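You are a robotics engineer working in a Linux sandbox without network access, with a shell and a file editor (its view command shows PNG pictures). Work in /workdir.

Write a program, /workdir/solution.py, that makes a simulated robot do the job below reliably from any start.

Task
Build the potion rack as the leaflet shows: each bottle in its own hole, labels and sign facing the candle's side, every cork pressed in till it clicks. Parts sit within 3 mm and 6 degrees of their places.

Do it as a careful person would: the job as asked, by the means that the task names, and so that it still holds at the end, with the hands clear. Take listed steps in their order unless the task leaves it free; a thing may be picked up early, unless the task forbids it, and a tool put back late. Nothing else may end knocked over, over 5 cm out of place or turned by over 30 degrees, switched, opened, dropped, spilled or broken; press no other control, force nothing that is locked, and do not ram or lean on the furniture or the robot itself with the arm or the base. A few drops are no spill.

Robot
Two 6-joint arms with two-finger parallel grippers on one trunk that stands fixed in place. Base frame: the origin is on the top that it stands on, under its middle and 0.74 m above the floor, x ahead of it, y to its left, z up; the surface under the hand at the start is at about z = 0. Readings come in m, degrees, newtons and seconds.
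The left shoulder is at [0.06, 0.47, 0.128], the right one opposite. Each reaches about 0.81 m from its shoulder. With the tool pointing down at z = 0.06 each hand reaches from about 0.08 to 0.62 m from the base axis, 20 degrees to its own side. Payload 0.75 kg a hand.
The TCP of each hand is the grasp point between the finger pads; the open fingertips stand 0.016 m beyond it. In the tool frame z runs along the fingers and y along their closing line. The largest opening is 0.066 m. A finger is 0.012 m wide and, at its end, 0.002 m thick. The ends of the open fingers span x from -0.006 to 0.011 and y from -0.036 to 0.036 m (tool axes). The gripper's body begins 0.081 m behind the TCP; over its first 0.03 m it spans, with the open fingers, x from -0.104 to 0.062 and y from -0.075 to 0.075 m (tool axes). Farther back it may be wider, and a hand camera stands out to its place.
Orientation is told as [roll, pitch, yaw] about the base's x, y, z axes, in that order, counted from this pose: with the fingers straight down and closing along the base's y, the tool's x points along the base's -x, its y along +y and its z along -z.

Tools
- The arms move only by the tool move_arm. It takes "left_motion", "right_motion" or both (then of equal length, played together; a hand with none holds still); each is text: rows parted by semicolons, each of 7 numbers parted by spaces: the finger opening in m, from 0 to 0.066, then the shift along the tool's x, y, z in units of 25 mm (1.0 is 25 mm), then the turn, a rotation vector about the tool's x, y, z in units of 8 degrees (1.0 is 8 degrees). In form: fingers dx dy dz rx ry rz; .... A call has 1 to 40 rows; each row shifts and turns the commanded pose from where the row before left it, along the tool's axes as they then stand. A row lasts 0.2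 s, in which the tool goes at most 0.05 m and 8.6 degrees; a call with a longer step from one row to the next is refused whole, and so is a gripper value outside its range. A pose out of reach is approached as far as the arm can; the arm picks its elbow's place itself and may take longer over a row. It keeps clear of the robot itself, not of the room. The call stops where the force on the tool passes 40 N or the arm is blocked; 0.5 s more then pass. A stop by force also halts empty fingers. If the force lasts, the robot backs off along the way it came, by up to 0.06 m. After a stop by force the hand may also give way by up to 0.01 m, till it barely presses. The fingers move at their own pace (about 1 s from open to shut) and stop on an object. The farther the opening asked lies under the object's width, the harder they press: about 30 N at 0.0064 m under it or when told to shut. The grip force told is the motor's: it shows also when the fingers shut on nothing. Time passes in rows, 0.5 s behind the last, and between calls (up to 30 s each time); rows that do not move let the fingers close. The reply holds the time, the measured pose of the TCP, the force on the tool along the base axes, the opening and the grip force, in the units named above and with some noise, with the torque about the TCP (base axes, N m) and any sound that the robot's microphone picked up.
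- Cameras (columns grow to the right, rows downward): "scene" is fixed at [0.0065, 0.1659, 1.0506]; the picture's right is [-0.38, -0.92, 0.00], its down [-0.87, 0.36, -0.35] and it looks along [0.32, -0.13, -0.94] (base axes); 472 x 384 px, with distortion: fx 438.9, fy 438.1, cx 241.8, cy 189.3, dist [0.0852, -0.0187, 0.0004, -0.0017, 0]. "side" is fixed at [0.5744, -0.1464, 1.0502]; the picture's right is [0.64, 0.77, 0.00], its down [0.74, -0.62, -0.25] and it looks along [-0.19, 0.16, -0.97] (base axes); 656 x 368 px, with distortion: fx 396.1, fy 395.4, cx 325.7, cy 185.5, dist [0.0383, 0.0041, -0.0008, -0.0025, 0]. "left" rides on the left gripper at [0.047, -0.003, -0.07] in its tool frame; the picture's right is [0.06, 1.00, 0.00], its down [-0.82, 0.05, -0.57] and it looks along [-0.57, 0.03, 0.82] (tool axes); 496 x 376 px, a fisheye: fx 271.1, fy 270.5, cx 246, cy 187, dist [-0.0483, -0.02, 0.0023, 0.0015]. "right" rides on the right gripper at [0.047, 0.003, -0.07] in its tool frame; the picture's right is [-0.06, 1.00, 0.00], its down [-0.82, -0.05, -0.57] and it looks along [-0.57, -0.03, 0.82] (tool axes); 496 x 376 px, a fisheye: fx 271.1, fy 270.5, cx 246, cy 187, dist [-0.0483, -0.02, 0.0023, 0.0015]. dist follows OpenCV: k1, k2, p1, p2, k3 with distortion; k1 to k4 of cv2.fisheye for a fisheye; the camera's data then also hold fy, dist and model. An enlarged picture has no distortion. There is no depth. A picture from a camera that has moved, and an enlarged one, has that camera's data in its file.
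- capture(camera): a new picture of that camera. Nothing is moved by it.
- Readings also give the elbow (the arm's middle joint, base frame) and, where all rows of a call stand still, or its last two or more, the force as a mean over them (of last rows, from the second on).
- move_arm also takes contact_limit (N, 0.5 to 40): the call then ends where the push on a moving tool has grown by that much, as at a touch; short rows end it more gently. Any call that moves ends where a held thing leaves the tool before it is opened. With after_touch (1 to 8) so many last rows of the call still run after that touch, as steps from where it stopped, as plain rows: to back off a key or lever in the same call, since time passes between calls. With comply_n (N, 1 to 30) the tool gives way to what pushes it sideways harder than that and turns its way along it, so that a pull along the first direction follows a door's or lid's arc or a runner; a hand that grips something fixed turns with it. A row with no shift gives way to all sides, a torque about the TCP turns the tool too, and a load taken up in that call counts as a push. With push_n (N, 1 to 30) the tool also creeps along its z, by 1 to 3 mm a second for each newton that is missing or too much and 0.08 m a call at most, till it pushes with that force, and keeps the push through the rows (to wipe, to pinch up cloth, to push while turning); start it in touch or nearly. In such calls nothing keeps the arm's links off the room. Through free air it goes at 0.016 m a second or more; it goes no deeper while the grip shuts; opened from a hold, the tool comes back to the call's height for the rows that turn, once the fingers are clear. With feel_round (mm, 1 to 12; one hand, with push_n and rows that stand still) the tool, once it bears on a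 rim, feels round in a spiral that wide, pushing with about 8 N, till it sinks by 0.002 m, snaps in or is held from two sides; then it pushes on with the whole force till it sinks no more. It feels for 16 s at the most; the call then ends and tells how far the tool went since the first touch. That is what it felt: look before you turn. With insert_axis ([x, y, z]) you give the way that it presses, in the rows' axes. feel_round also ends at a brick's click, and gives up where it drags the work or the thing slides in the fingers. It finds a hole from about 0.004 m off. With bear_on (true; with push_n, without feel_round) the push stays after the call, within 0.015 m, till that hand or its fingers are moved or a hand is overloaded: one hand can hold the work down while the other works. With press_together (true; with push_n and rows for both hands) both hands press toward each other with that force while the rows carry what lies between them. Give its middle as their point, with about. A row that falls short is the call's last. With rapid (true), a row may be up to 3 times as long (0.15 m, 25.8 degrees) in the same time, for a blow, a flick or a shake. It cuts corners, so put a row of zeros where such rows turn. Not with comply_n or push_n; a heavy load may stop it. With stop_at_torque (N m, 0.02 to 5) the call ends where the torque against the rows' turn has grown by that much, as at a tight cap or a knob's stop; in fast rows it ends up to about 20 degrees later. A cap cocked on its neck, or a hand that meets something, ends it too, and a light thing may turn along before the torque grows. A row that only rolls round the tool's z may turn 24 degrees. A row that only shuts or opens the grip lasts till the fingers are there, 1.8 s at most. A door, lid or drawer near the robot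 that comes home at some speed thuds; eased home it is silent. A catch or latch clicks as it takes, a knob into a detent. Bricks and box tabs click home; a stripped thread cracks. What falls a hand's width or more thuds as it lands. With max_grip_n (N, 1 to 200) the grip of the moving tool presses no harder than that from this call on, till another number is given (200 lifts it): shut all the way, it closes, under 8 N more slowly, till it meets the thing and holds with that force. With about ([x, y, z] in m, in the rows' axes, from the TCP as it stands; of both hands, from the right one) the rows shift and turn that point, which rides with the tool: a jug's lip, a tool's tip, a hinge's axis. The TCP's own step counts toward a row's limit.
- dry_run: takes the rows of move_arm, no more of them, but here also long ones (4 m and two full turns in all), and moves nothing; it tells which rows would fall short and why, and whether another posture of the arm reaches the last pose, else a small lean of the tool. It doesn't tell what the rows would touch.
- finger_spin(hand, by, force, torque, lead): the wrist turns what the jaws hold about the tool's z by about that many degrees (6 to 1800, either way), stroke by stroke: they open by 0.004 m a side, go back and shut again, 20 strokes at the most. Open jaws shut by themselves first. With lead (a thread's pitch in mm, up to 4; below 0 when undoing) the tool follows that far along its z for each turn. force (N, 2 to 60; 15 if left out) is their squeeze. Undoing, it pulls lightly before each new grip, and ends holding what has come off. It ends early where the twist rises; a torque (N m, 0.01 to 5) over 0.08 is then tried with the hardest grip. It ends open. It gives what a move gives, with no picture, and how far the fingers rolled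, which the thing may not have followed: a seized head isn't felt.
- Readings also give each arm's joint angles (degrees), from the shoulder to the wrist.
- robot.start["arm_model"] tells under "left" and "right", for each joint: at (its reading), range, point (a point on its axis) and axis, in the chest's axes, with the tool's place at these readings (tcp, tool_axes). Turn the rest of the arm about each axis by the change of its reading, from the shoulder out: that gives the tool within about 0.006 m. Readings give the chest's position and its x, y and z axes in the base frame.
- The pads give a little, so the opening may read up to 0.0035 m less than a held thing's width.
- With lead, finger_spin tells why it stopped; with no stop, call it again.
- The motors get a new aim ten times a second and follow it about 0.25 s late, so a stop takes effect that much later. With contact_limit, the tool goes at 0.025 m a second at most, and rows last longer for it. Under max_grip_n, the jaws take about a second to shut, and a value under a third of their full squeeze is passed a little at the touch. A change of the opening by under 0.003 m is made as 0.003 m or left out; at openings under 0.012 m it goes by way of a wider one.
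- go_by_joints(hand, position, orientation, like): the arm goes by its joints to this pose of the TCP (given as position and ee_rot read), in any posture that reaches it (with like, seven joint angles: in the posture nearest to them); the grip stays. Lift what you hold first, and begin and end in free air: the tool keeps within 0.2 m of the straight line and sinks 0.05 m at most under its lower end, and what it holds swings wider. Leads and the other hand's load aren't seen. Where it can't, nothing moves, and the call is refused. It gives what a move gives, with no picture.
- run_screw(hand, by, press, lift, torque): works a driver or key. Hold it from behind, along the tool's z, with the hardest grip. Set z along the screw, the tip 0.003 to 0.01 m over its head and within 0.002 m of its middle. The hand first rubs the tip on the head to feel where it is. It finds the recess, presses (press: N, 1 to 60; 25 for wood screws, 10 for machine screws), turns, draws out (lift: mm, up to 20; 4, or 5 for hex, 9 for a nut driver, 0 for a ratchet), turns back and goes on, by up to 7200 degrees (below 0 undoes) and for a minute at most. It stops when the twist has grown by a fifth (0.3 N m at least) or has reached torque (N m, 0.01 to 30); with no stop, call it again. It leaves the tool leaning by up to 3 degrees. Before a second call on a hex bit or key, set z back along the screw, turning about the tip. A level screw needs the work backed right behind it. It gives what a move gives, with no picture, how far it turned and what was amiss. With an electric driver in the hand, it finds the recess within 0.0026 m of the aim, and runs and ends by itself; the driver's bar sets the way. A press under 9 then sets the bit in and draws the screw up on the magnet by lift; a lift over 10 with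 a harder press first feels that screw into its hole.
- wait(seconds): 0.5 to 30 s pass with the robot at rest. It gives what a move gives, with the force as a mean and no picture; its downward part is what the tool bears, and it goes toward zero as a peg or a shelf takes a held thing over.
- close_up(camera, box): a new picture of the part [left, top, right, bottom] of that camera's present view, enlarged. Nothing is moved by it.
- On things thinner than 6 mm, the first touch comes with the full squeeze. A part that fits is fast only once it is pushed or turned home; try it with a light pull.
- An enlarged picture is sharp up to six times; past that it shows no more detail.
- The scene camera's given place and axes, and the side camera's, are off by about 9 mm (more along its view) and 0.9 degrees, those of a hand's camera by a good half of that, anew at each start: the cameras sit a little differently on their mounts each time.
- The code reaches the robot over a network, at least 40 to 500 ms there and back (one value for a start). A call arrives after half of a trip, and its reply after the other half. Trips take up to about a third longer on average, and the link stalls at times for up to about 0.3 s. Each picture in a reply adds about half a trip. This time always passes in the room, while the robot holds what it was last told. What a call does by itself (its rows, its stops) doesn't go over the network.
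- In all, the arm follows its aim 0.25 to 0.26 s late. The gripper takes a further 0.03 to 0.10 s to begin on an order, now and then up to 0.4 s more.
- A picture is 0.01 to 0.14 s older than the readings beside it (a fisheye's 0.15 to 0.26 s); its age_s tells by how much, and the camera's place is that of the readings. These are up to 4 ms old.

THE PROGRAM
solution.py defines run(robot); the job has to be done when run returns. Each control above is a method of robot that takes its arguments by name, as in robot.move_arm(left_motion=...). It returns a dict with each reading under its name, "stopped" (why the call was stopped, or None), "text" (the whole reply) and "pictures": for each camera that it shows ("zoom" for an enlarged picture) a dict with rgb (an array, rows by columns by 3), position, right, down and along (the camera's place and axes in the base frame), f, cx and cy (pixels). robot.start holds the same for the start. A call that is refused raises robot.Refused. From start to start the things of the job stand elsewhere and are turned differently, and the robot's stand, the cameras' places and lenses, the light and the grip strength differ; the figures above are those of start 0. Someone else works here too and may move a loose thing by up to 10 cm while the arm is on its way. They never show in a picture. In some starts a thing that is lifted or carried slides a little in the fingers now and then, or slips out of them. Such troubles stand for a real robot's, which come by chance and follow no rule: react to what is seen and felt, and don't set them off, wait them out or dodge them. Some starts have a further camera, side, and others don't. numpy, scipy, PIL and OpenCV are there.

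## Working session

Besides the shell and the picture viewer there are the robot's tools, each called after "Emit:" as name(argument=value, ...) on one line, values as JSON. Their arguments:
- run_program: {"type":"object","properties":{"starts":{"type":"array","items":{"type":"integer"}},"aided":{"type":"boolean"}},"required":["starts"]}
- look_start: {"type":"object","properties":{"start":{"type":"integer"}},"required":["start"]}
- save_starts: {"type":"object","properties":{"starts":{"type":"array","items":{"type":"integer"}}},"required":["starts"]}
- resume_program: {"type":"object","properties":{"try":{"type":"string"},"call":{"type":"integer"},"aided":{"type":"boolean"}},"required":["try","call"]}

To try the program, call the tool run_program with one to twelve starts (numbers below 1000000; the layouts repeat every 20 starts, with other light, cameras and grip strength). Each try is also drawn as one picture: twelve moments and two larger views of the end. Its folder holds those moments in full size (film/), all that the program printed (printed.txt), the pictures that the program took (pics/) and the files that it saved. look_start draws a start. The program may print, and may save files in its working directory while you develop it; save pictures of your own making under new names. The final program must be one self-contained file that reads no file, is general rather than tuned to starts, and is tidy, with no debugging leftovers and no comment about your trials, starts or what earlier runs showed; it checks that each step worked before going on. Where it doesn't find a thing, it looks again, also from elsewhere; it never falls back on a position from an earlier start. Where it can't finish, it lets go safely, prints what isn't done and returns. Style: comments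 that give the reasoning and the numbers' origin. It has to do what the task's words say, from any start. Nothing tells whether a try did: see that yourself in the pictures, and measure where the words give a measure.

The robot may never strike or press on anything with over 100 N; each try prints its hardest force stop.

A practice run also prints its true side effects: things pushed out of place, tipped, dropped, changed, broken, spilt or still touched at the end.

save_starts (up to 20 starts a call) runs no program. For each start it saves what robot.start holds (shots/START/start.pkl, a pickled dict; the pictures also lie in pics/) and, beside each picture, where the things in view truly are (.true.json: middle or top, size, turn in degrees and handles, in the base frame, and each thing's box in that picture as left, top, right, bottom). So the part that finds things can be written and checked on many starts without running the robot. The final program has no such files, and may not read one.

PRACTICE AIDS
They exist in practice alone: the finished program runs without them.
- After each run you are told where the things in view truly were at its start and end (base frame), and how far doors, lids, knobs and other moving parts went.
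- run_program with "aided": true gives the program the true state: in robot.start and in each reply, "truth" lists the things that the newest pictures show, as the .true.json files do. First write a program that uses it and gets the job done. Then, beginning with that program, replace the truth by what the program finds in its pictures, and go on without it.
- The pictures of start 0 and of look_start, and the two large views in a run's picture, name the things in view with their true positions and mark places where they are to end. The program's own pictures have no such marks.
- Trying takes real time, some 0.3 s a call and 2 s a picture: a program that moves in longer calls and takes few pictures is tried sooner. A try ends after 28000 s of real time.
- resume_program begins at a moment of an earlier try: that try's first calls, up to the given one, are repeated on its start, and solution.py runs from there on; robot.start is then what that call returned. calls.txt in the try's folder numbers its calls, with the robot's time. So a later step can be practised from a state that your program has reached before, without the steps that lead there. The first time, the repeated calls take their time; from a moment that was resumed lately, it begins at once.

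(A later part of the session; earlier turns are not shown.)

View /workdir/pics/m.png

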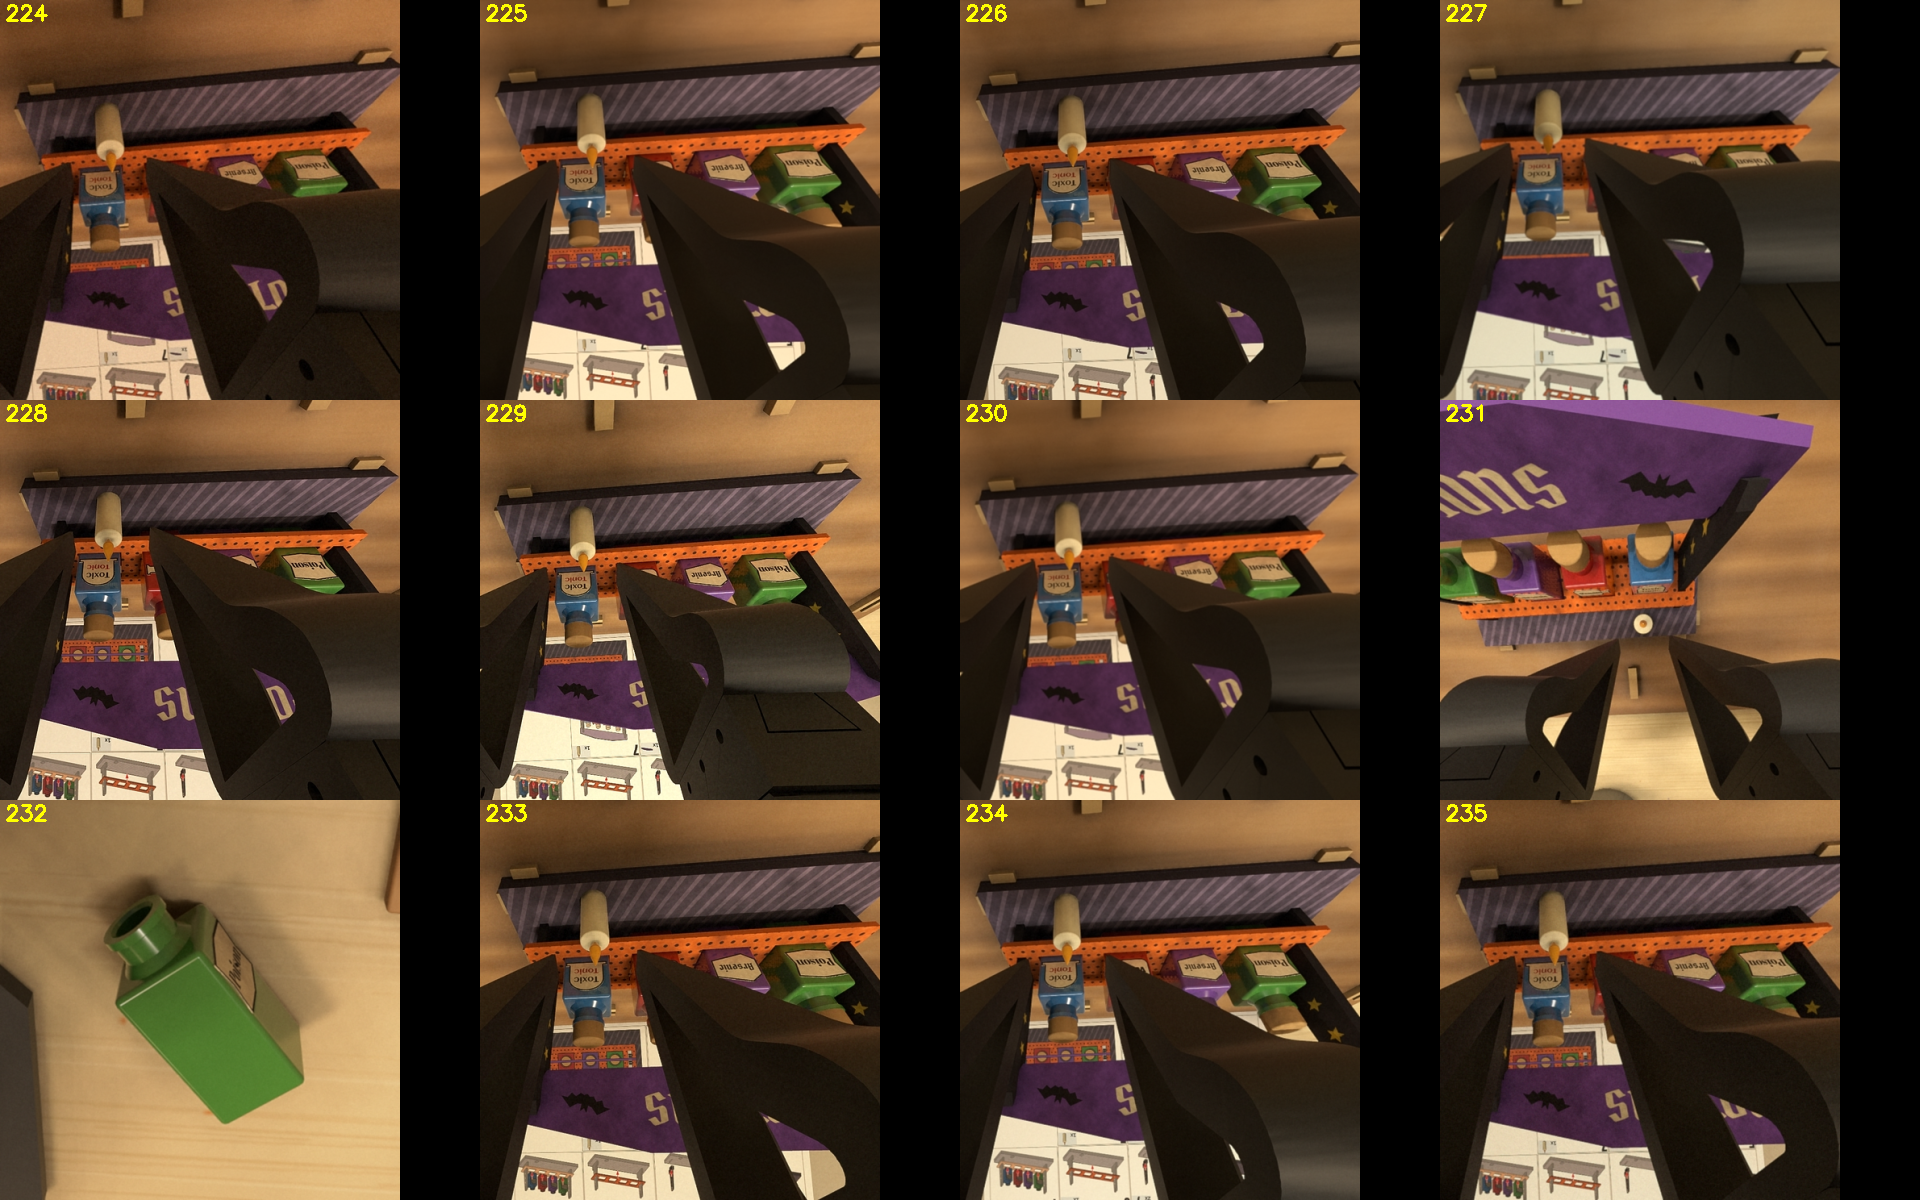

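View /workdir/runs/099_start232/film.png

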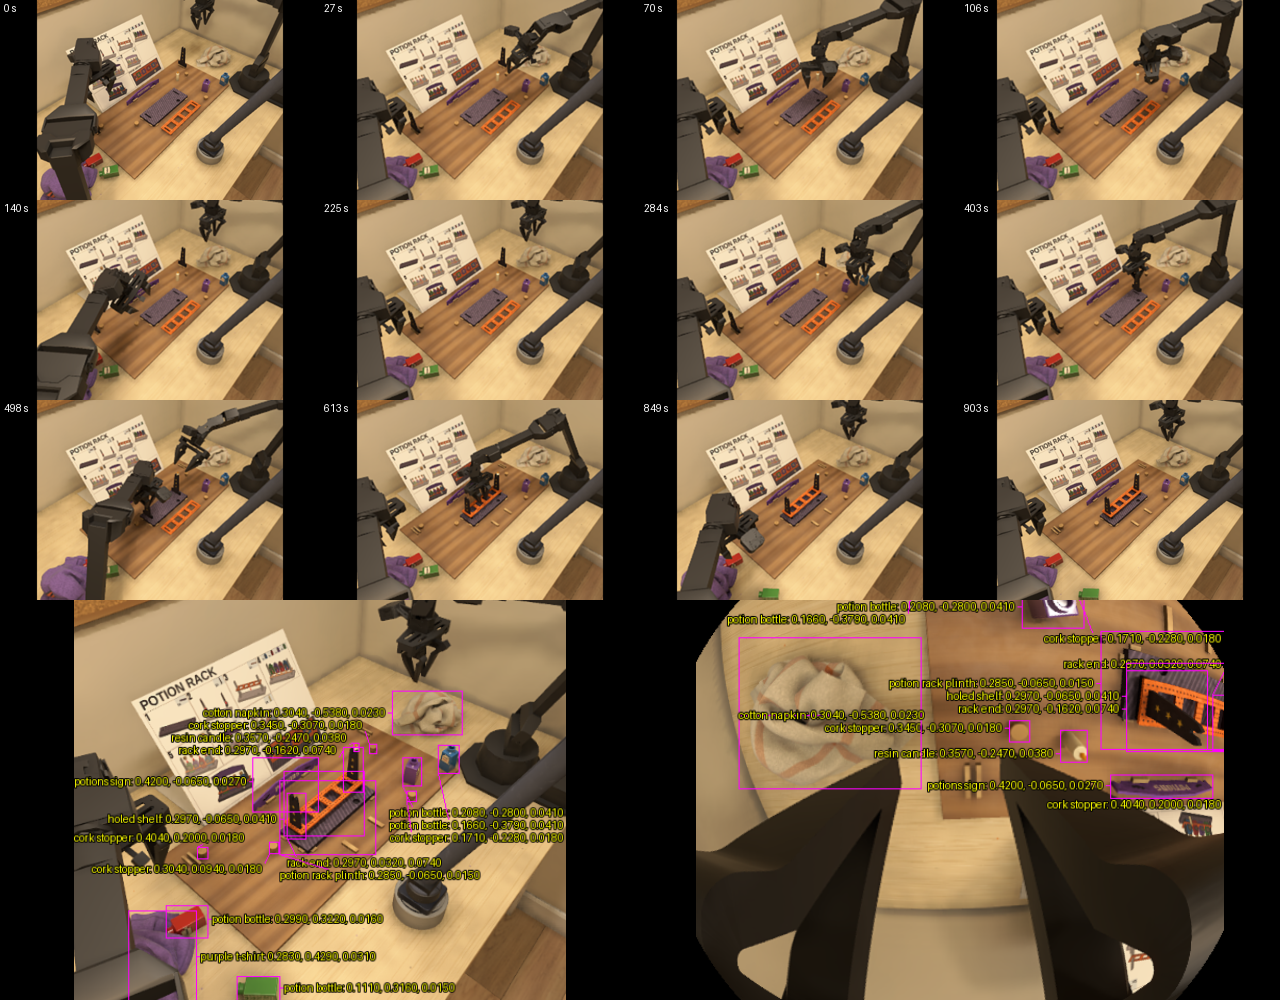

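```bash
cd /workdir && cat src/62_kinds.py src/72_plan.py
```

```text
# ------------------------------------------------------------------ parts and ways to hold them

PINCH = np.array([2.5, 0, 11]) * MM     # the middle of the patch that grips, 5 mm behind the fingertips
TIPS = np.array([2.8, 0, 16]) * MM      # the middle of the shut fingertips
# T is the tool's pose in the part's frame. A rough grasp serves only to get a part out of a tight spot.
Grasp = collections.namedtuple("Grasp", "T width cost rough taken", defaults=[False])
# What gives a part away in a picture: colours, the point where they centre, their spread (mm), their least share.
Mark = collections.namedtuple("Mark", "tones point size share")
LEANS = np.array([0, 10, -10, 20, -20, 30, -30, 38, -38, 45, -45, 52, -52, 60, -60])
LEVEL = np.array([75, -75, 90, -90, 105, -105])         # for a part that lies
OVER = np.array([120, -120, 135, -135, 145, -145])      # for one that stands on its head


def grasps(point, yaws, width, leans, cost=0.0, back=0.0, rough=False):
    """Grasps at a point (mm), closing along the part's y turned by each yaw, and leaning about that line. The
    fingers stay back by so many mm from their usual depth."""
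    turns = [rot("zy", yaw, lean) @ DOWN for yaw in yaws for lean in leans]
    return [Grasp(pose(R, np.multiply(point, MM) - R @ (PINCH + back * MM * EZ)), width * MM, cost + rough, rough)
            for R in turns]


class Kind:
    """entry is how far above its place (mm) a part first meets what takes it, and rests are the ways in which it
    can be at rest, each at several yaws. The shape is the same after each of so many turns about its z."""

    def __init__(self, name, shape, entry, ways, rests, mark, turns):
        self.name, self.shape, self.entry, self.rests, self.mark = name, shape, entry * MM, rests, mark
        self.grasps = [g for g in ways if shape.distance(apply(g.T, BODY_POINTS)).min() > 8 * MM]
        self.turns = np.array([pose(rot("z", 360 * i / turns)) for i in range(turns)])
        self.round, self.flat = turns > 4, np.ptp(shape.points, axis=0)[:2].min() < 0.01
        spans = [np.linspace(a, b, 2 + int((b - a) / 0.006)) for a, b in zip(shape.points.min(0), shape.points.max(0))]
        grid = np.array(list(itertools.product(*spans)))
        points = np.r_[shape.edges[:, :3], grid[np.abs(shape.distance(grid) + 2 * MM) < 2.5 * MM]]
        self.skin = points[np.unique((points / 0.004).round(), axis=0, return_index=True)[1]]


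def any_yaw(R, span=360, step=15):
    return [rot("z", yaw) @ R for yaw in range(0, span, step)]


SIDES, FACES = (0, 180), (90, 270)
UPRIGHT, LYING = np.eye(3), rot("y", 90)
QUARTERS = [pose(R) for R in any_yaw(UPRIGHT, step=90)]
# An end is held by its faces; only one that has fallen flat is taken by its edges, with the very fingertips.
END_GRASPS = (grasps((0, 0, 65), SIDES, 6, LEANS) + grasps((0, 0, 90), SIDES, 6, LEANS, 1.0)
              + grasps((0, 0, 50), FACES, 28, np.r_[LEANS[7:], LEVEL], 6.0, back=5))
END_KIND = Kind("end", END, 9, END_GRASPS, [any_yaw(rot("x", 90), step=10)], Mark(["black"], EZ * 0.04, 14, 0.5), 2)
# The shelf is held by the bar between its middle holes. If it lies flat, the fingertips can't reach through them.
SHELF_GRASPS = grasps((0, 0, 1), SIDES, 15, LEANS[:7]) + grasps((0, 0, 1), SIDES, 15, LEANS[:3], 3.0, back=4)
SHELF_KIND = Kind("shelf", SHELF, 96, SHELF_GRASPS, [any_yaw(UPRIGHT, 180, 6)],
                  Mark(["orange"], SHELF.middle, 50, 0.5), 2)
SIGN_RESTS = [[rot("z", yaw) for yaw in range(-60, 61, 6)], any_yaw(LYING, step=6)]
SIGN_KIND = Kind("sign", SIGN, 22, grasps((0, 0, 24), FACES, 4, LEANS), SIGN_RESTS,
                 Mark(["purple"], SIGN.middle, 40, 0.4), 2)
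BOTTLE_GRASPS = (grasps((0, 0, 42), SIDES + FACES, 30, np.r_[LEANS, LEVEL])
                 + grasps((0, 0, 13), SIDES + FACES, 30, LEVEL, rough=True)
                 + grasps((0, 0, 64), range(0, 360, 30), 20, LEANS[:9], rough=True))        # by the lip
BOTTLE_KIND = Kind("bottle", BOTTLE, 22, BOTTLE_GRASPS, [any_yaw(UPRIGHT, 90), any_yaw(LYING)],
                   Mark(COLOURS, EZ * 0.04, 12, 0.05), 4)
# Distance is what one camera tells worst, and with the tool leaning back that would be sideways to the neck.
CORK_GRASPS = ([grasps((0, 0, 15), [0], 19, [lean], 2 * ramp(lean, 5, -20))[0] for lean in LEANS]
               + grasps((0, 0, 13), [0], 19, LEVEL) + grasps((0, 0, 9), [0], 19, OVER, back=0.5))
CORK_KIND = Kind("cork", CORK, 8, CORK_GRASPS, [[UPRIGHT], [rot("y", 180)], any_yaw(LYING, step=30)],
                 Mark(["tan"], CORK.middle, 7, 0.5), 24)
CANDLE_GRASPS = (grasps((0, 0, 32), [0], 16, np.r_[LEANS, LEVEL], back=1.5)
                 + grasps((0, 0, 6), [0], 16, LEVEL, back=2, rough=True))
CANDLE_KIND = Kind("candle", CANDLE, 9, CANDLE_GRASPS, [[UPRIGHT], any_yaw(LYING)],
                   Mark(["flame"], EZ * 0.051, 4, 0.02), 24)


class Part:
    """place is its pose in the finished rack, from the middle of the plinth's top; hosts are the parts that take
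    it there, if other than the plinth."""

    def __init__(self, name, kind, place, hosts=(), T=None, colour=None):
        self.name, self.kind, self.shape, self.T, self.colour = name, kind, kind.shape, T, colour
        self.votes = None                           # for a bottle's label being on each of its faces
        self.rested, self.last_seen = T, None       # its pose when last at rest; where it was before it got lost
        self.place, self.hosts, self.placed = shift(*np.multiply(place, MM)), hosts, False
        self.turns = kind.turns if kind.round else kind.turns[:1]       # in which it may be set in its place

    @property
    def middle(self):
        return apply(self.T, self.shape.middle)

    def label_known(self):
        return self.votes is None or np.sum(self.votes > 0) == 1 or np.sum(self.votes < 0) == 3

    def lose(self):
        self.last_seen, self.T, self.placed = self.middle, None, False
        if self.kind is END_KIND:       # from now on its two faces can't be told apart
            self.turns = self.kind.turns


def kit(plinth):
    """The parts in the leaflet's order. The bottles run from left to right as in COLOURS, 46 mm apart."""
    ends = [Part(name + " end", END_KIND, (12, 97 * side, -9), T=plinth @ END_AT[side])
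            for name, side in (("right", -1), ("left", 1))]
    shelf = Part("shelf", SHELF_KIND, (12, 0, 18), ends, plinth @ SHELF_AT)
    bottles = [Part(c + " bottle", BOTTLE_KIND, (12, 69 - 46 * i, 0), [shelf], colour=c)
               for i, c in enumerate(COLOURS)]
    corks = [Part(f"cork of the {b.name}", CORK_KIND, b.place[:3, 3] / MM + (0, 0, 58), [b]) for b in bottles]
    sign = Part("sign", SIGN_KIND, (12, 0, 92), ends, plinth @ SIGN_AT)
    return [*ends, shelf, *bottles, *corks, sign, Part("candle", CANDLE_KIND, (-29, -62, -9))]

# ------------------------------------------------------------------ choosing hand and grasp

Hold = collections.namedtuple("Hold", "cost T opening")     # T is the part's pose, turned as suits the hand best
Move = collections.namedtuple("Move", "arm grasp start end final")
HOVER = 0.028           # how high above the mouth of its place a part is brought, with room for the arm's sag
MOVE_COST = 3.0         # as against a strained arm, a leaning tool or a tight fit, which cost up to about 3 each
GRAZE = 3 * MM          # as a last resort the hand may come that much too close, since it gives way by more


def standoff(part, grasp):
    """How far back along the tool's z the fingertips are clear of the part, with 2 cm to spare."""
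    points = apply(inv(grasp.T), part.kind.skin)
    return 0.036 - points[np.abs(points[:, 0]) < 0.035, 2].min()


class Stand:
    """A part at one pose, or at several that look alike, and what it costs to hold it there in each of some ways
    (arm, grasp). The part leaves or comes upright by rise, and the hand along its own z. The costs begin as lower
    bounds, and take in the obstacles when hold is asked."""

    def __init__(self, part, poses, ways, obstacles, rise=0.03, lean_cost=6):
        self.part, self.poses, self.ways, self.obstacles, self.rise = part, poses, ways, obstacles, rise
        self.tools, self.bounds, self.holds = poses @ np.array([grasp.T for _, grasp in ways])[:, None], 0, {}
        floor, strain = apply(poses[0], part.shape.points)[:, 2].min(), []
        for (arm, taken), own in itertools.groupby(range(len(ways)), lambda way: (ways[way][0], ways[way][1].taken)):
            # A grasp never comes out quite as planned, so once it is taken it may go a little past the limits.
            tools, leeway = self.tools[list(own)], 0.2 * taken
            reach = [arm.strain(T, leeway) for T in (shift(z=rise) @ tools, tools @ shift(z=-0.05))]
            strain += list(arm.strain(tools, leeway) + 0.8 * np.maximum(*reach))
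        up = self.tools[..., 2, :]
        lowest = (up[..., :3] @ HAND_CORNERS.T).min(-1) + up[..., 3]
        # The fingers must close level on the part, or they would roll it.
        self.charge(np.where(lowest > min(floor, BOARD_TOP) - GRAZE, strain, math.inf)
                    + lean_cost * (1 + up[..., 2]) + 6 * np.abs(up[..., 1]))

    def charge(self, extra):
        self.bounds = self.bounds + extra
        self.costs = self.bounds.min(1)

    def hold(self, way):
        if way not in self.holds:
            (arm, grasp), best = self.ways[way], Hold(math.inf, None, None)
            for k, play in itertools.product(np.argsort(self.bounds[way]), (16 * MM, 9 * MM)):
                cost, opening = self.bounds[way][k] + 0.5 * (play < 0.01), min(grasp.width + play, 0.066)
                if cost < best.cost:
                    cost += self.crowding(self.tools[way, k], grasp, opening) + self.blindness(arm, self.tools[way, k])
                    if cost < best.cost and arm.reaches(self.tools[way, k]):
                        best = Hold(cost, self.poses[k], opening)
            self.holds[way], self.costs[way] = best, best.cost
        return self.holds[way]

    def crowding(self, tool, grasp, opening):
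        back, least = standoff(self.part, grasp), math.inf
        for T in (tool, tool @ shift(z=-back / 2), tool @ shift(z=-back), raised(tool, self.rise)):
            least = min(least, self.obstacles.hand(T, opening))
            if least < -GRAZE:
                return math.inf
        return 3 * ramp(least, 5 * MM, 0) ** 2 + 15 * ramp(least, 0, -GRAZE)

    def blindness(self, arm, tool):
        """A cost for something standing between the camera and the part, at the grasp or drawn back from it."""
        eyes = arm.mount()[:3, 3] - np.outer([0, 0.05], EZ)
        sights = apply(tool, np.linspace(eyes, 0.25 * eyes, 14).reshape(-1, 3))
        return 1.5 * ramp(self.obstacles.clearance(sights), 6 * MM, 0)


def cloth_cost(bench, stand):
    """A cost for fingertips that would come down on a cloth and pinch it along with the part."""
    sides = np.array([[grasp.width / 2 + 8 * MM] for _, grasp in stand.ways])[..., None] * stand.tools[..., :3, 1]
    tips = (stand.tools @ np.r_[TIPS, 1])[..., :3] + np.array([sides, -sides])
    beside = HEMS.distance(apply(inv(bench.plinth), tips).reshape(-1, 3)).reshape(tips.shape[:-1])
    return 10 * ramp(beside.min(0), 5 * MM, -20 * MM)


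def board_spots(bench):
    grid = itertools.product(np.arange(-0.12, 0.1, 0.015), np.arange(-0.27, 0.28, 0.015), [0])
    return apply(bench.plinth @ BOARD_AT, list(grid))


def room_at(bench, part, points):
    """How far each point is from all that stands about, other than the part itself."""
    things = [(PLINTH, bench.plinth), bench.fixed[1]] + bench.things(part)
    return np.min([shape.distance(apply(inv(T), points)) for shape, T in things], 0)


def stages(bench, part, ways, obstacles):
    """Stands on free spots of the board, where a part can be set down to be taken anew."""
    spots = board_spots(bench)
    room = room_at(bench, part, spots) - part.shape.radius
    rests = [R for R in sum(part.kind.rests, []) if not (part.kind.flat and R[2, 2] > 0.9)]     # it would topple
    stands = []
    for x, y in ((-0.1, 0), (-0.07, 0.15), (-0.07, -0.15), (0, 0.23), (0, -0.23), (-0.1, 0.26), (-0.1, -0.26)):
        worth = np.minimum(room, 0.04) - 0.25 * np.linalg.norm(spots - apply(bench.plinth, (x, y, 0)), axis=1)
        for R in rests if room[worth.argmax()] > 0.003 else []:
            foot = np.r_[(R @ part.shape.middle)[:2], (part.shape.points @ R[2]).min()]
            stands.append(Stand(part, pose(R, spots[worth.argmax()] - foot) @ part.kind.turns, ways, obstacles))
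    return stands


def cheapest_chain(start, goal, between, may_finish):
    """The cheapest moves from start to goal, three at most, as (cost, [(stand, way, stand), ...])."""
    stands, extra = [start] + between, MOVE_COST + np.array([grasp.cost for _, grasp in start.ways])
    barred = np.array([0 if may_finish(stand) else math.inf for stand in stands])
    while True:
        costs, to_go, layers = np.array([stand.costs for stand in stands]), None, []
        for _ in range(3):
            arrive = goal.costs[None] if to_go is None else costs[1:] + to_go[1:, None]
            leave = costs + extra + arrive.min(0, initial=math.inf) + (barred[:, None] if to_go is None else 0)
            to_go = leave.min(1)
            layers.append((to_go[0], leave, arrive))
        count = int(np.argmin([layer[0] for layer in layers]))
        if math.isinf(layers[count][0]):
            return math.inf, []
        at, chain = 0, []
        for i in range(count, -1, -1):
            way = layers[i][1][at].argmin()
            after = layers[i][2][:, way].argmin() + 1
            chain.append((stands[at], way, stands[after] if i else goal))
            at = after
        unsure = [(stand, way) for a, way, b in chain for stand in (a, b) if way not in stand.holds]
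        if not unsure:
            return layers[count][0], chain
        unsure[0][0].hold(unsure[0][1])


def next_move(bench, part):
    """The first move of the cheapest way to bring a part to its place, from where it is or as it is held."""
    kind, obstacles, holder = part.kind, bench.obstacles(None, part), bench.holder(part)
    ways = [(arm, grasp) for arm in bench.arms for grasp in kind.grasps]
    ways += [(holder, holder.grasp._replace(T=inv(holder.hold), cost=0, taken=True))] if holder else []
    start = Stand(part, part.T @ part.turns, ways, obstacles)
    goal = Stand(part, bench.place_of(part) @ part.turns, ways, obstacles, kind.entry + HOVER, 15)
    start.charge(cloth_cost(bench, start))
    goal.charge(np.array([[math.inf if grasp.rough else 0] for _, grasp in ways]))
    if holder:
        start.costs[:], start.costs[-1] = math.inf, 0
        start.holds[len(ways) - 1] = Hold(0, part.T, holder.opening)

    def may_finish(stand):
        """A stand's turns ignore where a part's face is, which only an upright part can make up for."""
        return part.label_known() if stand is start else len(part.turns) > 1 or tilt_of(stand.poses[0]) < 1

    cost, chain = cheapest_chain(start, goal, [], may_finish)
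    barred = start if holder and holder.regrip else None
    if cost > 2 * MOVE_COST or barred:
        between = stages(bench, part, ways, obstacles)
        chain = cheapest_chain(start, goal, between, lambda at: at is not barred and may_finish(at))[1] or chain
    if not chain:
        raise Failure("no hand can bring the " + part.name + " to its place")
    print('plan', part.name, round(cost, 2), [(ways[w][0].side, Rotation.from_matrix(ways[w][1].T[:3,:3]@DOWN).as_euler('ZXY',degrees=True).round()[::2].tolist(), round(float(a.hold(w).cost), 1), round(float(b.hold(w).cost), 1), (b.hold(w).T[:3, 3] * 1000).round().tolist(), round(tilt_of(b.hold(w).T))) for a, w, b in chain])
    _, way, end = chain[0]
    return Move(*ways[way], start.hold(way), end.hold(way), end is goal)
```

```bash
cd /workdir && cat src/75_hands.py
```

```text
# ------------------------------------------------------------------ measuring what is held and where it goes

def pictures_of(arm, points, margin):
    """One enlarged picture of the points, or one of each end if they spread far along the rack."""
    y = points[:, 1] - points[:, 1].mean()
    groups = [points[y < -0.04], points[y > 0.04]] if np.ptp(y) > 0.18 else [points]
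    return [arm.look(group, margin) for group in groups]


def witnessed(bench, arm, points, margin):
    """The other hand's pictures of the points if it is watching, posed as this arm reckons."""
    other = bench.other(arm)
    views = [] if other.witnessing is None else pictures_of(other, points, margin + 0.006)
    for view in views:
        view.T = other.witnessing @ view.T
    return views


def post_witness(bench, arm, rack):
    """A flat part shows only its edge to the hand that holds it, so the other hand looks at its face. The rack, as
    this arm sees it, ties the two cameras together."""
    other, facing = bench.other(arm), arm.T[:3, 1]
    if other.witnessing is None:
        foot = apply(arm.T @ arm.hold, EZ * 0.015)
        vantage = bench.vantage(foot, 0.3, (40, 50, 60), lambda sight: 8 * abs(sight @ facing))
        if vantage is None:
            return
        bench.stand_at(vantage)
    other.witnessing = rack @ inv(find_rack(bench, other))


def squared(hold, grasp):
    """A part's pose in the tool frame, once the flat pads have drawn it to their middle and turned it to face them."""
    G = hold @ grasp.T @ shift(*PINCH)
    return pose(turn(np.cross(G[:3, 1], EY)) @ G[:3, :3], G[:3, 3] * (1, 0, 1)) @ inv(G) @ hold


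def measure_hold(bench, arm, views=None):
    """Find how the part sits in the fingers. Mostly it has stayed as it was or slid down a little; between the pads it
    can also swivel, but hardly turn otherwise."""
    part, points = arm.held, apply(arm.T @ arm.hold, arm.held.shape.points)
    views = witnessed(bench, arm, points, 0.008) + (views or pictures_of(arm, points, 0.008))
    if not arm.grips(arm.grasp.width):
        raise Failure("the " + part.name + " has left the fingers")
    T, pinch, screens = arm.T @ squared(arm.hold, arm.grasp), arm.T @ shift(*PINCH), bench.screens(views, part)
    rolls = (0, -3, 3, -6, 6) if part.kind is SHELF_KIND else (0,)      # the pads touch only its 4 mm edges
    cov = about(spread([0.25 + max(rolls) / 5, 1, 0.2], [0.8, 0.3, 0.8]), pinch, T) + spread(0, [0, 0, 2])
    fit = max((Fit(part.shape, pinch @ pose(rot("x", roll)) @ inv(pinch) @ T, cov, views, screens, widest=8)
               for roll in rolls), key=lambda fit: fit.score)
    if fit.support < 0.85:
        slid = [pinch @ pose(rot("y", lean), EZ * z * MM) @ inv(pinch) @ T
                for lean in (0, -6, 6, -14, 14, -25, 25) for z in (0, -4, 4, -8, 8, -13, 13)]
        slid += [T @ shift(z=z * MM) for z in (-15, -10, -5, 5, 10, 15)]
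        other = locate(part.shape, T, about(spread([0.25, 3, 0.2], [2, 0.3, 2]), pinch, T), views, screens, slid, 5)
        if other.score > fit.score + 0.08 and other.length_found() > fit.length_found():
            fit = other
    snap(fit, 'hold ' + part.name)
    print('   hold', part.name, round(fit.support, 2), round(fit.score, 2), fmt(gap(inv(arm.T) @ fit.T, inv(arm.T) @ T)), arm.opening)
    arm.hold = inv(arm.T) @ fit.T
    return fit.score


def find_rack(bench, arm, views=()):
    """The plinth's pose as this arm sees it now, from all that has been built on it."""
    placed, rack = [p for p in bench.parts if p.placed], Shape().add(PLINTH)
    for p in placed:
        rack.add(p.shape, p.place)
    views = [arm.look(apply(bench.plinth, rack.done().points), 0.01), *views]
    screens = bench.screens(views, *placed)
    fit = locate(rack, bench.plinth, spread([0.15, 0.15, 0.35], 1.5), views, screens)
    if fit.support < 0.6:
        wider = locate(rack, bench.plinth, spread([0.15, 0.15, 3], [10, 6, 1.5]), views, screens)
        fit = max(fit, wider, key=lambda f: f.score)
    snap(fit, 'rack')
    print('   rack', arm.side, round(fit.support, 2), fmt(gap(fit.T, bench.plinth)))
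    if fit.support < 0.4:
        raise Failure("the rack is not to be seen")
    # The parts have a few mm of play, so the plinth alone has the last word.
    screens += [(p.shape, fit.T @ p.place) for p in placed]
    plinth = Fit(PLINTH, fit.T, spread([0.1, 0.1, 0.3], [1.5, 1.5, 0.3]), views, screens, widest=6)
    print('   plinth', round(plinth.support, 2), fmt(gap(plinth.T, fit.T))[2:])
    if plinth.support <= 0.8:
        return fit.T
    bench.follow(plinth.T)
    return plinth.T


def sight_place(bench, arm, witness):
    """Measure the hold, and the held part's place as this arm sees it now. Also tells by how much the parts that
    take it have shifted its mouth, since they have some play."""
    part = arm.held
    foot = apply(raised(bench.place_of(part), part.kind.entry), part.shape.points[part.shape.points[:, 2] < 0.012])
    views = pictures_of(arm, np.r_[apply(arm.T @ arm.hold, part.shape.points), foot], 0.015)
    rack, offsets = find_rack(bench, arm, views), []
    if witness:
        post_witness(bench, arm, rack)
        views = pictures_of(arm, np.r_[apply(arm.T @ arm.hold, part.shape.points), foot], 0.015)
    measure_hold(bench, arm, views)
    views = views + witnessed(bench, arm, foot, 0.02) * bool(part.hosts)
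    for host in part.hosts:
        T, mouth = rack @ host.place, EZ * (part.place[2, 3] + part.kind.entry - host.place[2, 3])
        play = spread([1.2 if host.kind is END_KIND else 0.3, 0.4, 0.5], [0.8, 1.0, 0.3])
        fit = locate(host.shape, T, play, views, bench.screens(views, host))
        offsets += [apply(fit.T, mouth) - apply(T, mouth)] * bool(fit.support > 0.55)
        snap(fit, 'host ' + host.name)
        print('   host', host.name, round(fit.support, 2), (1000 * (apply(fit.T, mouth) - apply(T, mouth))).round(2))
    return rack @ part.place, shift(*np.mean(offsets or [np.zeros(3)], axis=0))


def measure_placed(bench, arm, part):
    """Measure a part that should be in its place; gives its pose as this arm sees it."""
    points = apply(bench.place_of(part), part.shape.points)
    views = pictures_of(arm, points, 0.015)
    rack = find_rack(bench, arm, views)
    views, T = witnessed(bench, arm, points, 0.01) + views, rack @ part.place
    fit = locate(part.shape, T, spread(1.5, 1.5), views, bench.screens(views, part))
    snap(fit, 'check ' + part.name)
    print('   CHECK', part.name, round(fit.support, 2), round(fit.score, 2), fmt(gap(fit.T, T))[:3], ((apply(fit.T, part.shape.middle) - apply(T, part.shape.middle)) * 1000).round(1))
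    if fit.score < 0.45 or fit.count < 25:
        raise Failure("the " + part.name + " is not to be seen in its place")
    part.T = bench.plinth @ inv(rack) @ fit.T
    return fit.T


def check_placed(bench, part, arm=None):
    """Measure a part in its place, first from where a hand is. It counts as missing only when it isn't seen from
    two other sides either."""
    top, sights = apply(bench.place_of(part), EZ * part.shape.points[:, 2].max()), []
    for _ in range(3):
        with contextlib.suppress(Failure):
            if arm is None:
                vantage = bench.vantage(top, 0.2 + part.shape.radius, (30, 42, 54), lambda sight: (
                    2 * sight[0] - crowded(sight, sights)), [part, *part.hosts])
                if vantage is None:
                    break
                sights.append(vantage[2])
                arm = bench.stand_at(vantage)[0]
            return measure_placed(bench, arm, part)
        arm = None
    part.lose()
    raise Failure("the " + part.name + " is not in its place")


def turned_by(bench, part):
    """How many degrees a part is off the way in which it is to stand."""
    off = inv(bench.place_of(part)) @ part.T
    return tilt_of(off) if part.kind.round else degrees_between(off, np.eye(4))


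def accept(bench, part):
    """Count a part as placed if it is within about two thirds of the 3 mm and 6 degrees allowed."""
    off = np.linalg.norm(part.middle - apply(bench.place_of(part), part.shape.middle))
    if off < 2.2 * MM and turned_by(bench, part) < 4 and part.kind is not CORK_KIND:
        part.T, part.placed = bench.place_of(part), True


# ------------------------------------------------------------------ picking up and setting down

WRIGGLES = [pose(rot("z", 2)), shift(y=2 * MM), shift(x=2 * MM), pose(rot("x", 2)), pose(rot("z", 4))]


def is_engaged(bench, part):
    """Whether a part's foot is already in what takes it."""
    off = (inv(bench.place_of(part)) @ part.T)[:3, 3]
    return math.hypot(*off[:2]) < 4 * MM and off[2] < part.kind.entry - 2 * MM and turned_by(bench, part) < 20


def stays_in(bench, part):
    """Whether a part is to be pushed on from where it is. The sign isn't: it would only drag the ends about."""
    return is_engaged(bench, part) and part.kind is not SIGN_KIND


def pick(bench, move, part):
    """Take a part, after a last look at it, and lift it unless it stays in."""
    arm, grasp = move.arm, move.grasp
    part.T, back = move.start.T, standoff(part, grasp)
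    arm.grip = move.start.opening
    bench.travel(arm, part.T @ grasp.T @ shift(z=-back))
    refind(bench, arm, part)
    if distance_between(part.T, move.start.T) > 6 * MM or degrees_between(part.T, move.start.T) > 8:
        raise Failure("the " + part.name + " has moved")
    T = part.T @ grasp.T
    must(arm.move(T @ shift(z=0.012 - back)))
    stopped = arm.move(T, 0.008)
    print('   at grasp', fmt(gap(arm.T, T)), end='')
    # The arm may have sagged past the grasp; but if it is well above it, it may have landed on something.
    if not stopped and distance_between(arm.T, raised(T, -3 * MM)) < 9 * MM:
        arm.steer(PINCH, apply(T, PINCH), 1.2 * MM, 1.2 * MM)
    print(fmt(gap(arm.T, T)))
    if distance_between(arm.T, T) < 4 * MM:
        arm.fingers(0)
    if not arm.grips(grasp.width) or arm.grip > 0:
        print('   missed', arm.opening)
        let_go(arm, move.start.opening, back)
        raise Failure("the fingers missed the " + part.name)
    arm.held, arm.grasp, arm.hold, arm.regrip = part, grasp, squared(inv(arm.T) @ part.T, grasp), False
    if not stays_in(bench, part):
        hold = arm.hold
        must(arm.move(raised(arm.T, 0.035), 0.008))
        # A poor fit means that it hangs askew or that something has come along, unless only its edge is in sight.
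        if measure_hold(bench, arm) < 0.5 and not part.kind.flat:
            arm.hold = hold
            lower(arm, hold, part.T, 2 * MM)
            let_go(arm, move.start.opening, back)
            raise Failure("the " + part.name + " is not held as it should be")
        part.T = arm.T @ arm.hold


def let_go(arm, opening, back):
    arm.fingers(opening)
    if arm.held:
        arm.held.T, arm.held = arm.T @ arm.hold, None
    must(arm.move(arm.T @ shift(z=-back), 0.008))


def lower(arm, hold, T, depth):
    """Line what is held (hold is its pose in the tool frame) up over a pose, then lower it by the shoulder alone,
    which keeps it on a known arc. Tells how far below the pose it got."""
    q = arm.joints_for(T @ inv(hold)) + (0, 1.2, 0, 0, 0, 0)
    must(arm.drive([arm.q + (q - arm.q) * t for t in (0.25, 0.5, 0.75, 1)]))
    arm.line_up(hold[:3, 3], T[:3, 3], 0.4 * MM, 2.5 * MM)
    return sink(arm, hold, T, depth)


def sink(arm, hold, T, depth):
    """Go on down till it is that deep or bears on something. The arm yields about 1 mm a newton, so stopping when
    it lags by 5 mm keeps the touch light; folded up it is stiffer, and then the force tells first."""
    tip = hold[:3, 3]
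    print('      sink', end=' ')
    lever = np.linalg.norm(arm.levers(tip, arm.q)[:, 1])
    while True:
        print(fmt(gap(arm.T @ hold, T))[3:].round(1), end=' ')
        lag, sunk = arm.q[1] + arm.trail[0, 1] - arm.backward(arm.aim)[1], T[2, 3] - apply(arm.T, tip)[2]
        if sunk > depth or lag * lever > 5 * MM or arm.force[2] > BEARING:
            print(arm.force)
            return sunk
        must(arm.push_joints([0, -3 * MM / lever, 0, 0, 0, 0], 2))


def wriggle(arm, step):
    """Rock the held part both ways about its foot."""
    pivot, aim = shift(*apply(arm.aim, arm.hold[:3, 3])), arm.aim
    aside = pivot @ step @ inv(pivot) @ aim
    print('      wriggle')
    must(arm.play([aside, aside, blend(aim, aside, -1), blend(aim, aside, -1), aim]))


def try_mouth(arm, mouth):
    """How deep the held part goes into the mouth of its place. If it is caught a little way in, it is wriggled,
    since pulling it out would lift what it is caught in; but not one that would only turn in the fingers."""
    depth = 4.5 * MM
    sunk = lower(arm, arm.hold, mouth, depth)
    for step in WRIGGLES * (not arm.held.kind.round and arm.held.kind is not SHELF_KIND):
        if 0.9 * MM < sunk < depth:
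            wriggle(arm, step)
            sunk = sink(arm, arm.hold, mouth, depth)
    return sunk


def hook_on(arm, goal):
    """The sign slides freely along the ends' forks till its notches, which are 6 mm deep, have dropped over them.
    Wriggling would only drag the ends about, so it is lifted off and tried a little to either side."""
    mouths = (shift(0, y * MM, 6 * MM) @ goal for y in (0, -1, 1))
    return any(lower(arm, arm.hold, mouth, 4.5 * MM) > 3.5 * MM for mouth in mouths)


def hover(arm, mouth):
    must(arm.move(raised(arm.T, mouth[2, 3] + HOVER - (arm.T @ arm.hold)[2, 3]), 0.006))


def thread(bench, arm, turned):
    """Get the held part into the mouth of its place; gives the place and the mouth's shift as this arm sees them.
    The arm strays by about as much as the parts have play, so it may take some light tries."""
    part, planned = arm.held, arm.hold
    foot = part.shape.points[part.shape.points[:, 2] < 0.5 * MM]
    for again in range(2 if part.kind.round else 4):
        place, aside = sight_place(bench, arm, part.kind.flat or again and part.kind is not SHELF_KIND)
        swivel = degrees_between(squared(arm.hold, arm.grasp), squared(planned, arm.grasp))
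        if swivel > 6 or distance_between(arm.hold, planned) > 8 * MM:
            raise Failure("the " + part.name + " has shifted in the fingers")
        mouth = raised(aside @ place @ turned, part.kind.entry)
        for y in np.array([0, -0.6, 0.6]) * MM:
            if try_mouth(arm, shift(y=y) @ mouth) > 2.8 * MM:
                clear = measure_hold(bench, arm) > 0.6 or part.kind is not SHELF_KIND
                print('   in', fmt(gap(arm.T @ arm.hold, mouth)))
                if clear and apply(arm.T @ arm.hold, foot)[:, 2].max() < mouth[2, 3] - 2.5 * MM:
                    if part.kind is not SIGN_KIND or hook_on(arm, aside @ place @ turned):
                        return place, aside
                break
        hover(arm, mouth)
        if degrees_between(arm.hold, squared(arm.hold, arm.grasp)) > 2:
            # Caught at one end, the shelf has rolled in the fingers. Set down beside its slots, it rolls back.
            print('   LEVEL')
            arm.hold = squared(arm.hold, arm.grasp)
            lower(arm, arm.hold, shift(y=3.5 * MM) @ mouth, 4.5 * MM)
            hover(arm, mouth)
    arm.regrip = True
    raise Failure("the " + part.name + " does not go in")


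def seat(arm, goal):
    """Take a threaded part down to its place, in stretches short enough to keep the push light if it jams."""
    wriggles = list(WRIGGLES)
    for T in line(arm.T, goal @ inv(arm.hold), 0.015, 90):
        must(arm.move(T, 0.005, free=False))
        while arm.T[2, 3] - T[2, 3] > 4 * MM and wriggles:
            wriggle(arm, wriggles.pop(0))
        if arm.T[2, 3] - T[2, 3] > 4 * MM:
            raise Failure("the " + arm.held.name + " jams")
    print('   down', fmt(gap(arm.T @ arm.hold, goal)), arm.force)
    arm.steer(PINCH, apply(goal @ inv(arm.hold), PINCH), 0.8 * MM, 2 * MM)
    print('   down', fmt(gap(arm.T @ arm.hold, goal)), arm.force)


def set_in(bench, move):
    """Set the held part in its place, let go, and check that it has stayed there."""
    arm, part = move.arm, move.arm.held
    turned = inv(bench.place_of(part)) @ move.end.T
    if stays_in(bench, part):
        place, aside = sight_place(bench, arm, part.kind.flat)
    else:
        bench.travel(arm, raised(move.end.T, part.kind.entry + HOVER) @ inv(arm.hold))
        place, aside = thread(bench, arm, turned)
    seat(arm, (aside @ place if part.kind is CORK_KIND else place) @ turned)      # the others draw their hosts along
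    let_go(arm, move.end.opening, standoff(part, move.grasp))
    check_placed(bench, part, arm)
    accept(bench, part)
    if not part.placed and not is_plugged(bench, part):
        raise Failure("the " + part.name + " does not sit in its place")


def is_plugged(bench, part):
    """Whether a part is a cork that stands straight in its bottle's neck. Unpressed, it stands 1.2 mm proud."""
    return part.kind is CORK_KIND and is_engaged(bench, part) and tilt_of(part.T) < 8 and (
        part.T[2, 3] < bench.place_of(part)[2, 3] + 3.5 * MM)


def press_home(bench, part):
    """Press a cork in with the shut fingertips till it clicks, which takes about 20 N. Held by its sides, it would
    slide in the fingers."""
    top, obstacles, options = part.T @ shift(z=CORK.points[:, 2].max()), bench.obstacles(None, part), []
    for arm, yaw, lean in itertools.product(bench.arms, range(0, 360, 15), LEANS[:5]):
        R = rot("zy", yaw, lean) @ DOWN
        T = pose(R, top[:3, 3] - R @ TIPS)
        cost = arm.strain(T) + arm.strain(raised(T, 0.05)) + abs(lean) / 8 + distance_between(T, arm.T)
        if cost < math.inf:
            options.append((cost + degrees_between(T, arm.T) / 300 + 9 * ramp(obstacles.hand(T, 0), 8 * MM, 0), arm, T))
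    _, arm, T = min(options, key=lambda option: option[0])
    print('press', arm.side, round(_, 2), round(180 - tilt_of(T)))
    arm.grip = 0.035
    bench.travel(arm, raised(T, 0.045))
    try:
        top = shift(*apply(measure_placed(bench, arm, part), EZ * CORK.points[:, 2].max()))
    except Failure:
        arm.shunned.append(T)
        check_placed(bench, part)
        raise
    if not is_plugged(bench, part):
        raise Failure("the " + part.name + " is not straight in the neck")
    arm.fingers(0)
    try:
        if lower(arm, pose(T[:3, :3].T, TIPS), top, 4 * MM) > 4 * MM:
            raise Failure("the fingertips missed the " + part.name)
        for _ in range(16):
            print('      ', ((apply(arm.T, TIPS) - top[:3, 3]) * 1000).round(1), arm.force, (arm.backward(arm.aim) - arm.q).round(2))
            part.placed = "snap" in arm.reply.get("heard", "")
            if part.placed or arm.force[2] > 35:        # the robot stops by itself at 40 N
                break
            must(arm.bear_down(TIPS, top[:3, 3], 3))
    finally:
        arm.move(raised(arm.T, 0.045), 0.008)
    if not part.placed:
        arm.shunned.append(T)
        raise Failure("the " + part.name + " did not click")
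    part.T = bench.place_of(part)


def put_down(bench, move):
    """Set the held part down on the board, to be taken anew."""
    arm, part = move.arm, move.arm.held
    bench.travel(arm, raised(move.end.T, HOVER) @ inv(arm.hold))
    measure_hold(bench, arm)
    lower(arm, arm.hold, move.end.T, 4 * MM)
    let_go(arm, move.end.opening, standoff(part, move.grasp))
    part.T = move.end.T
    refind(bench, arm, part)
```

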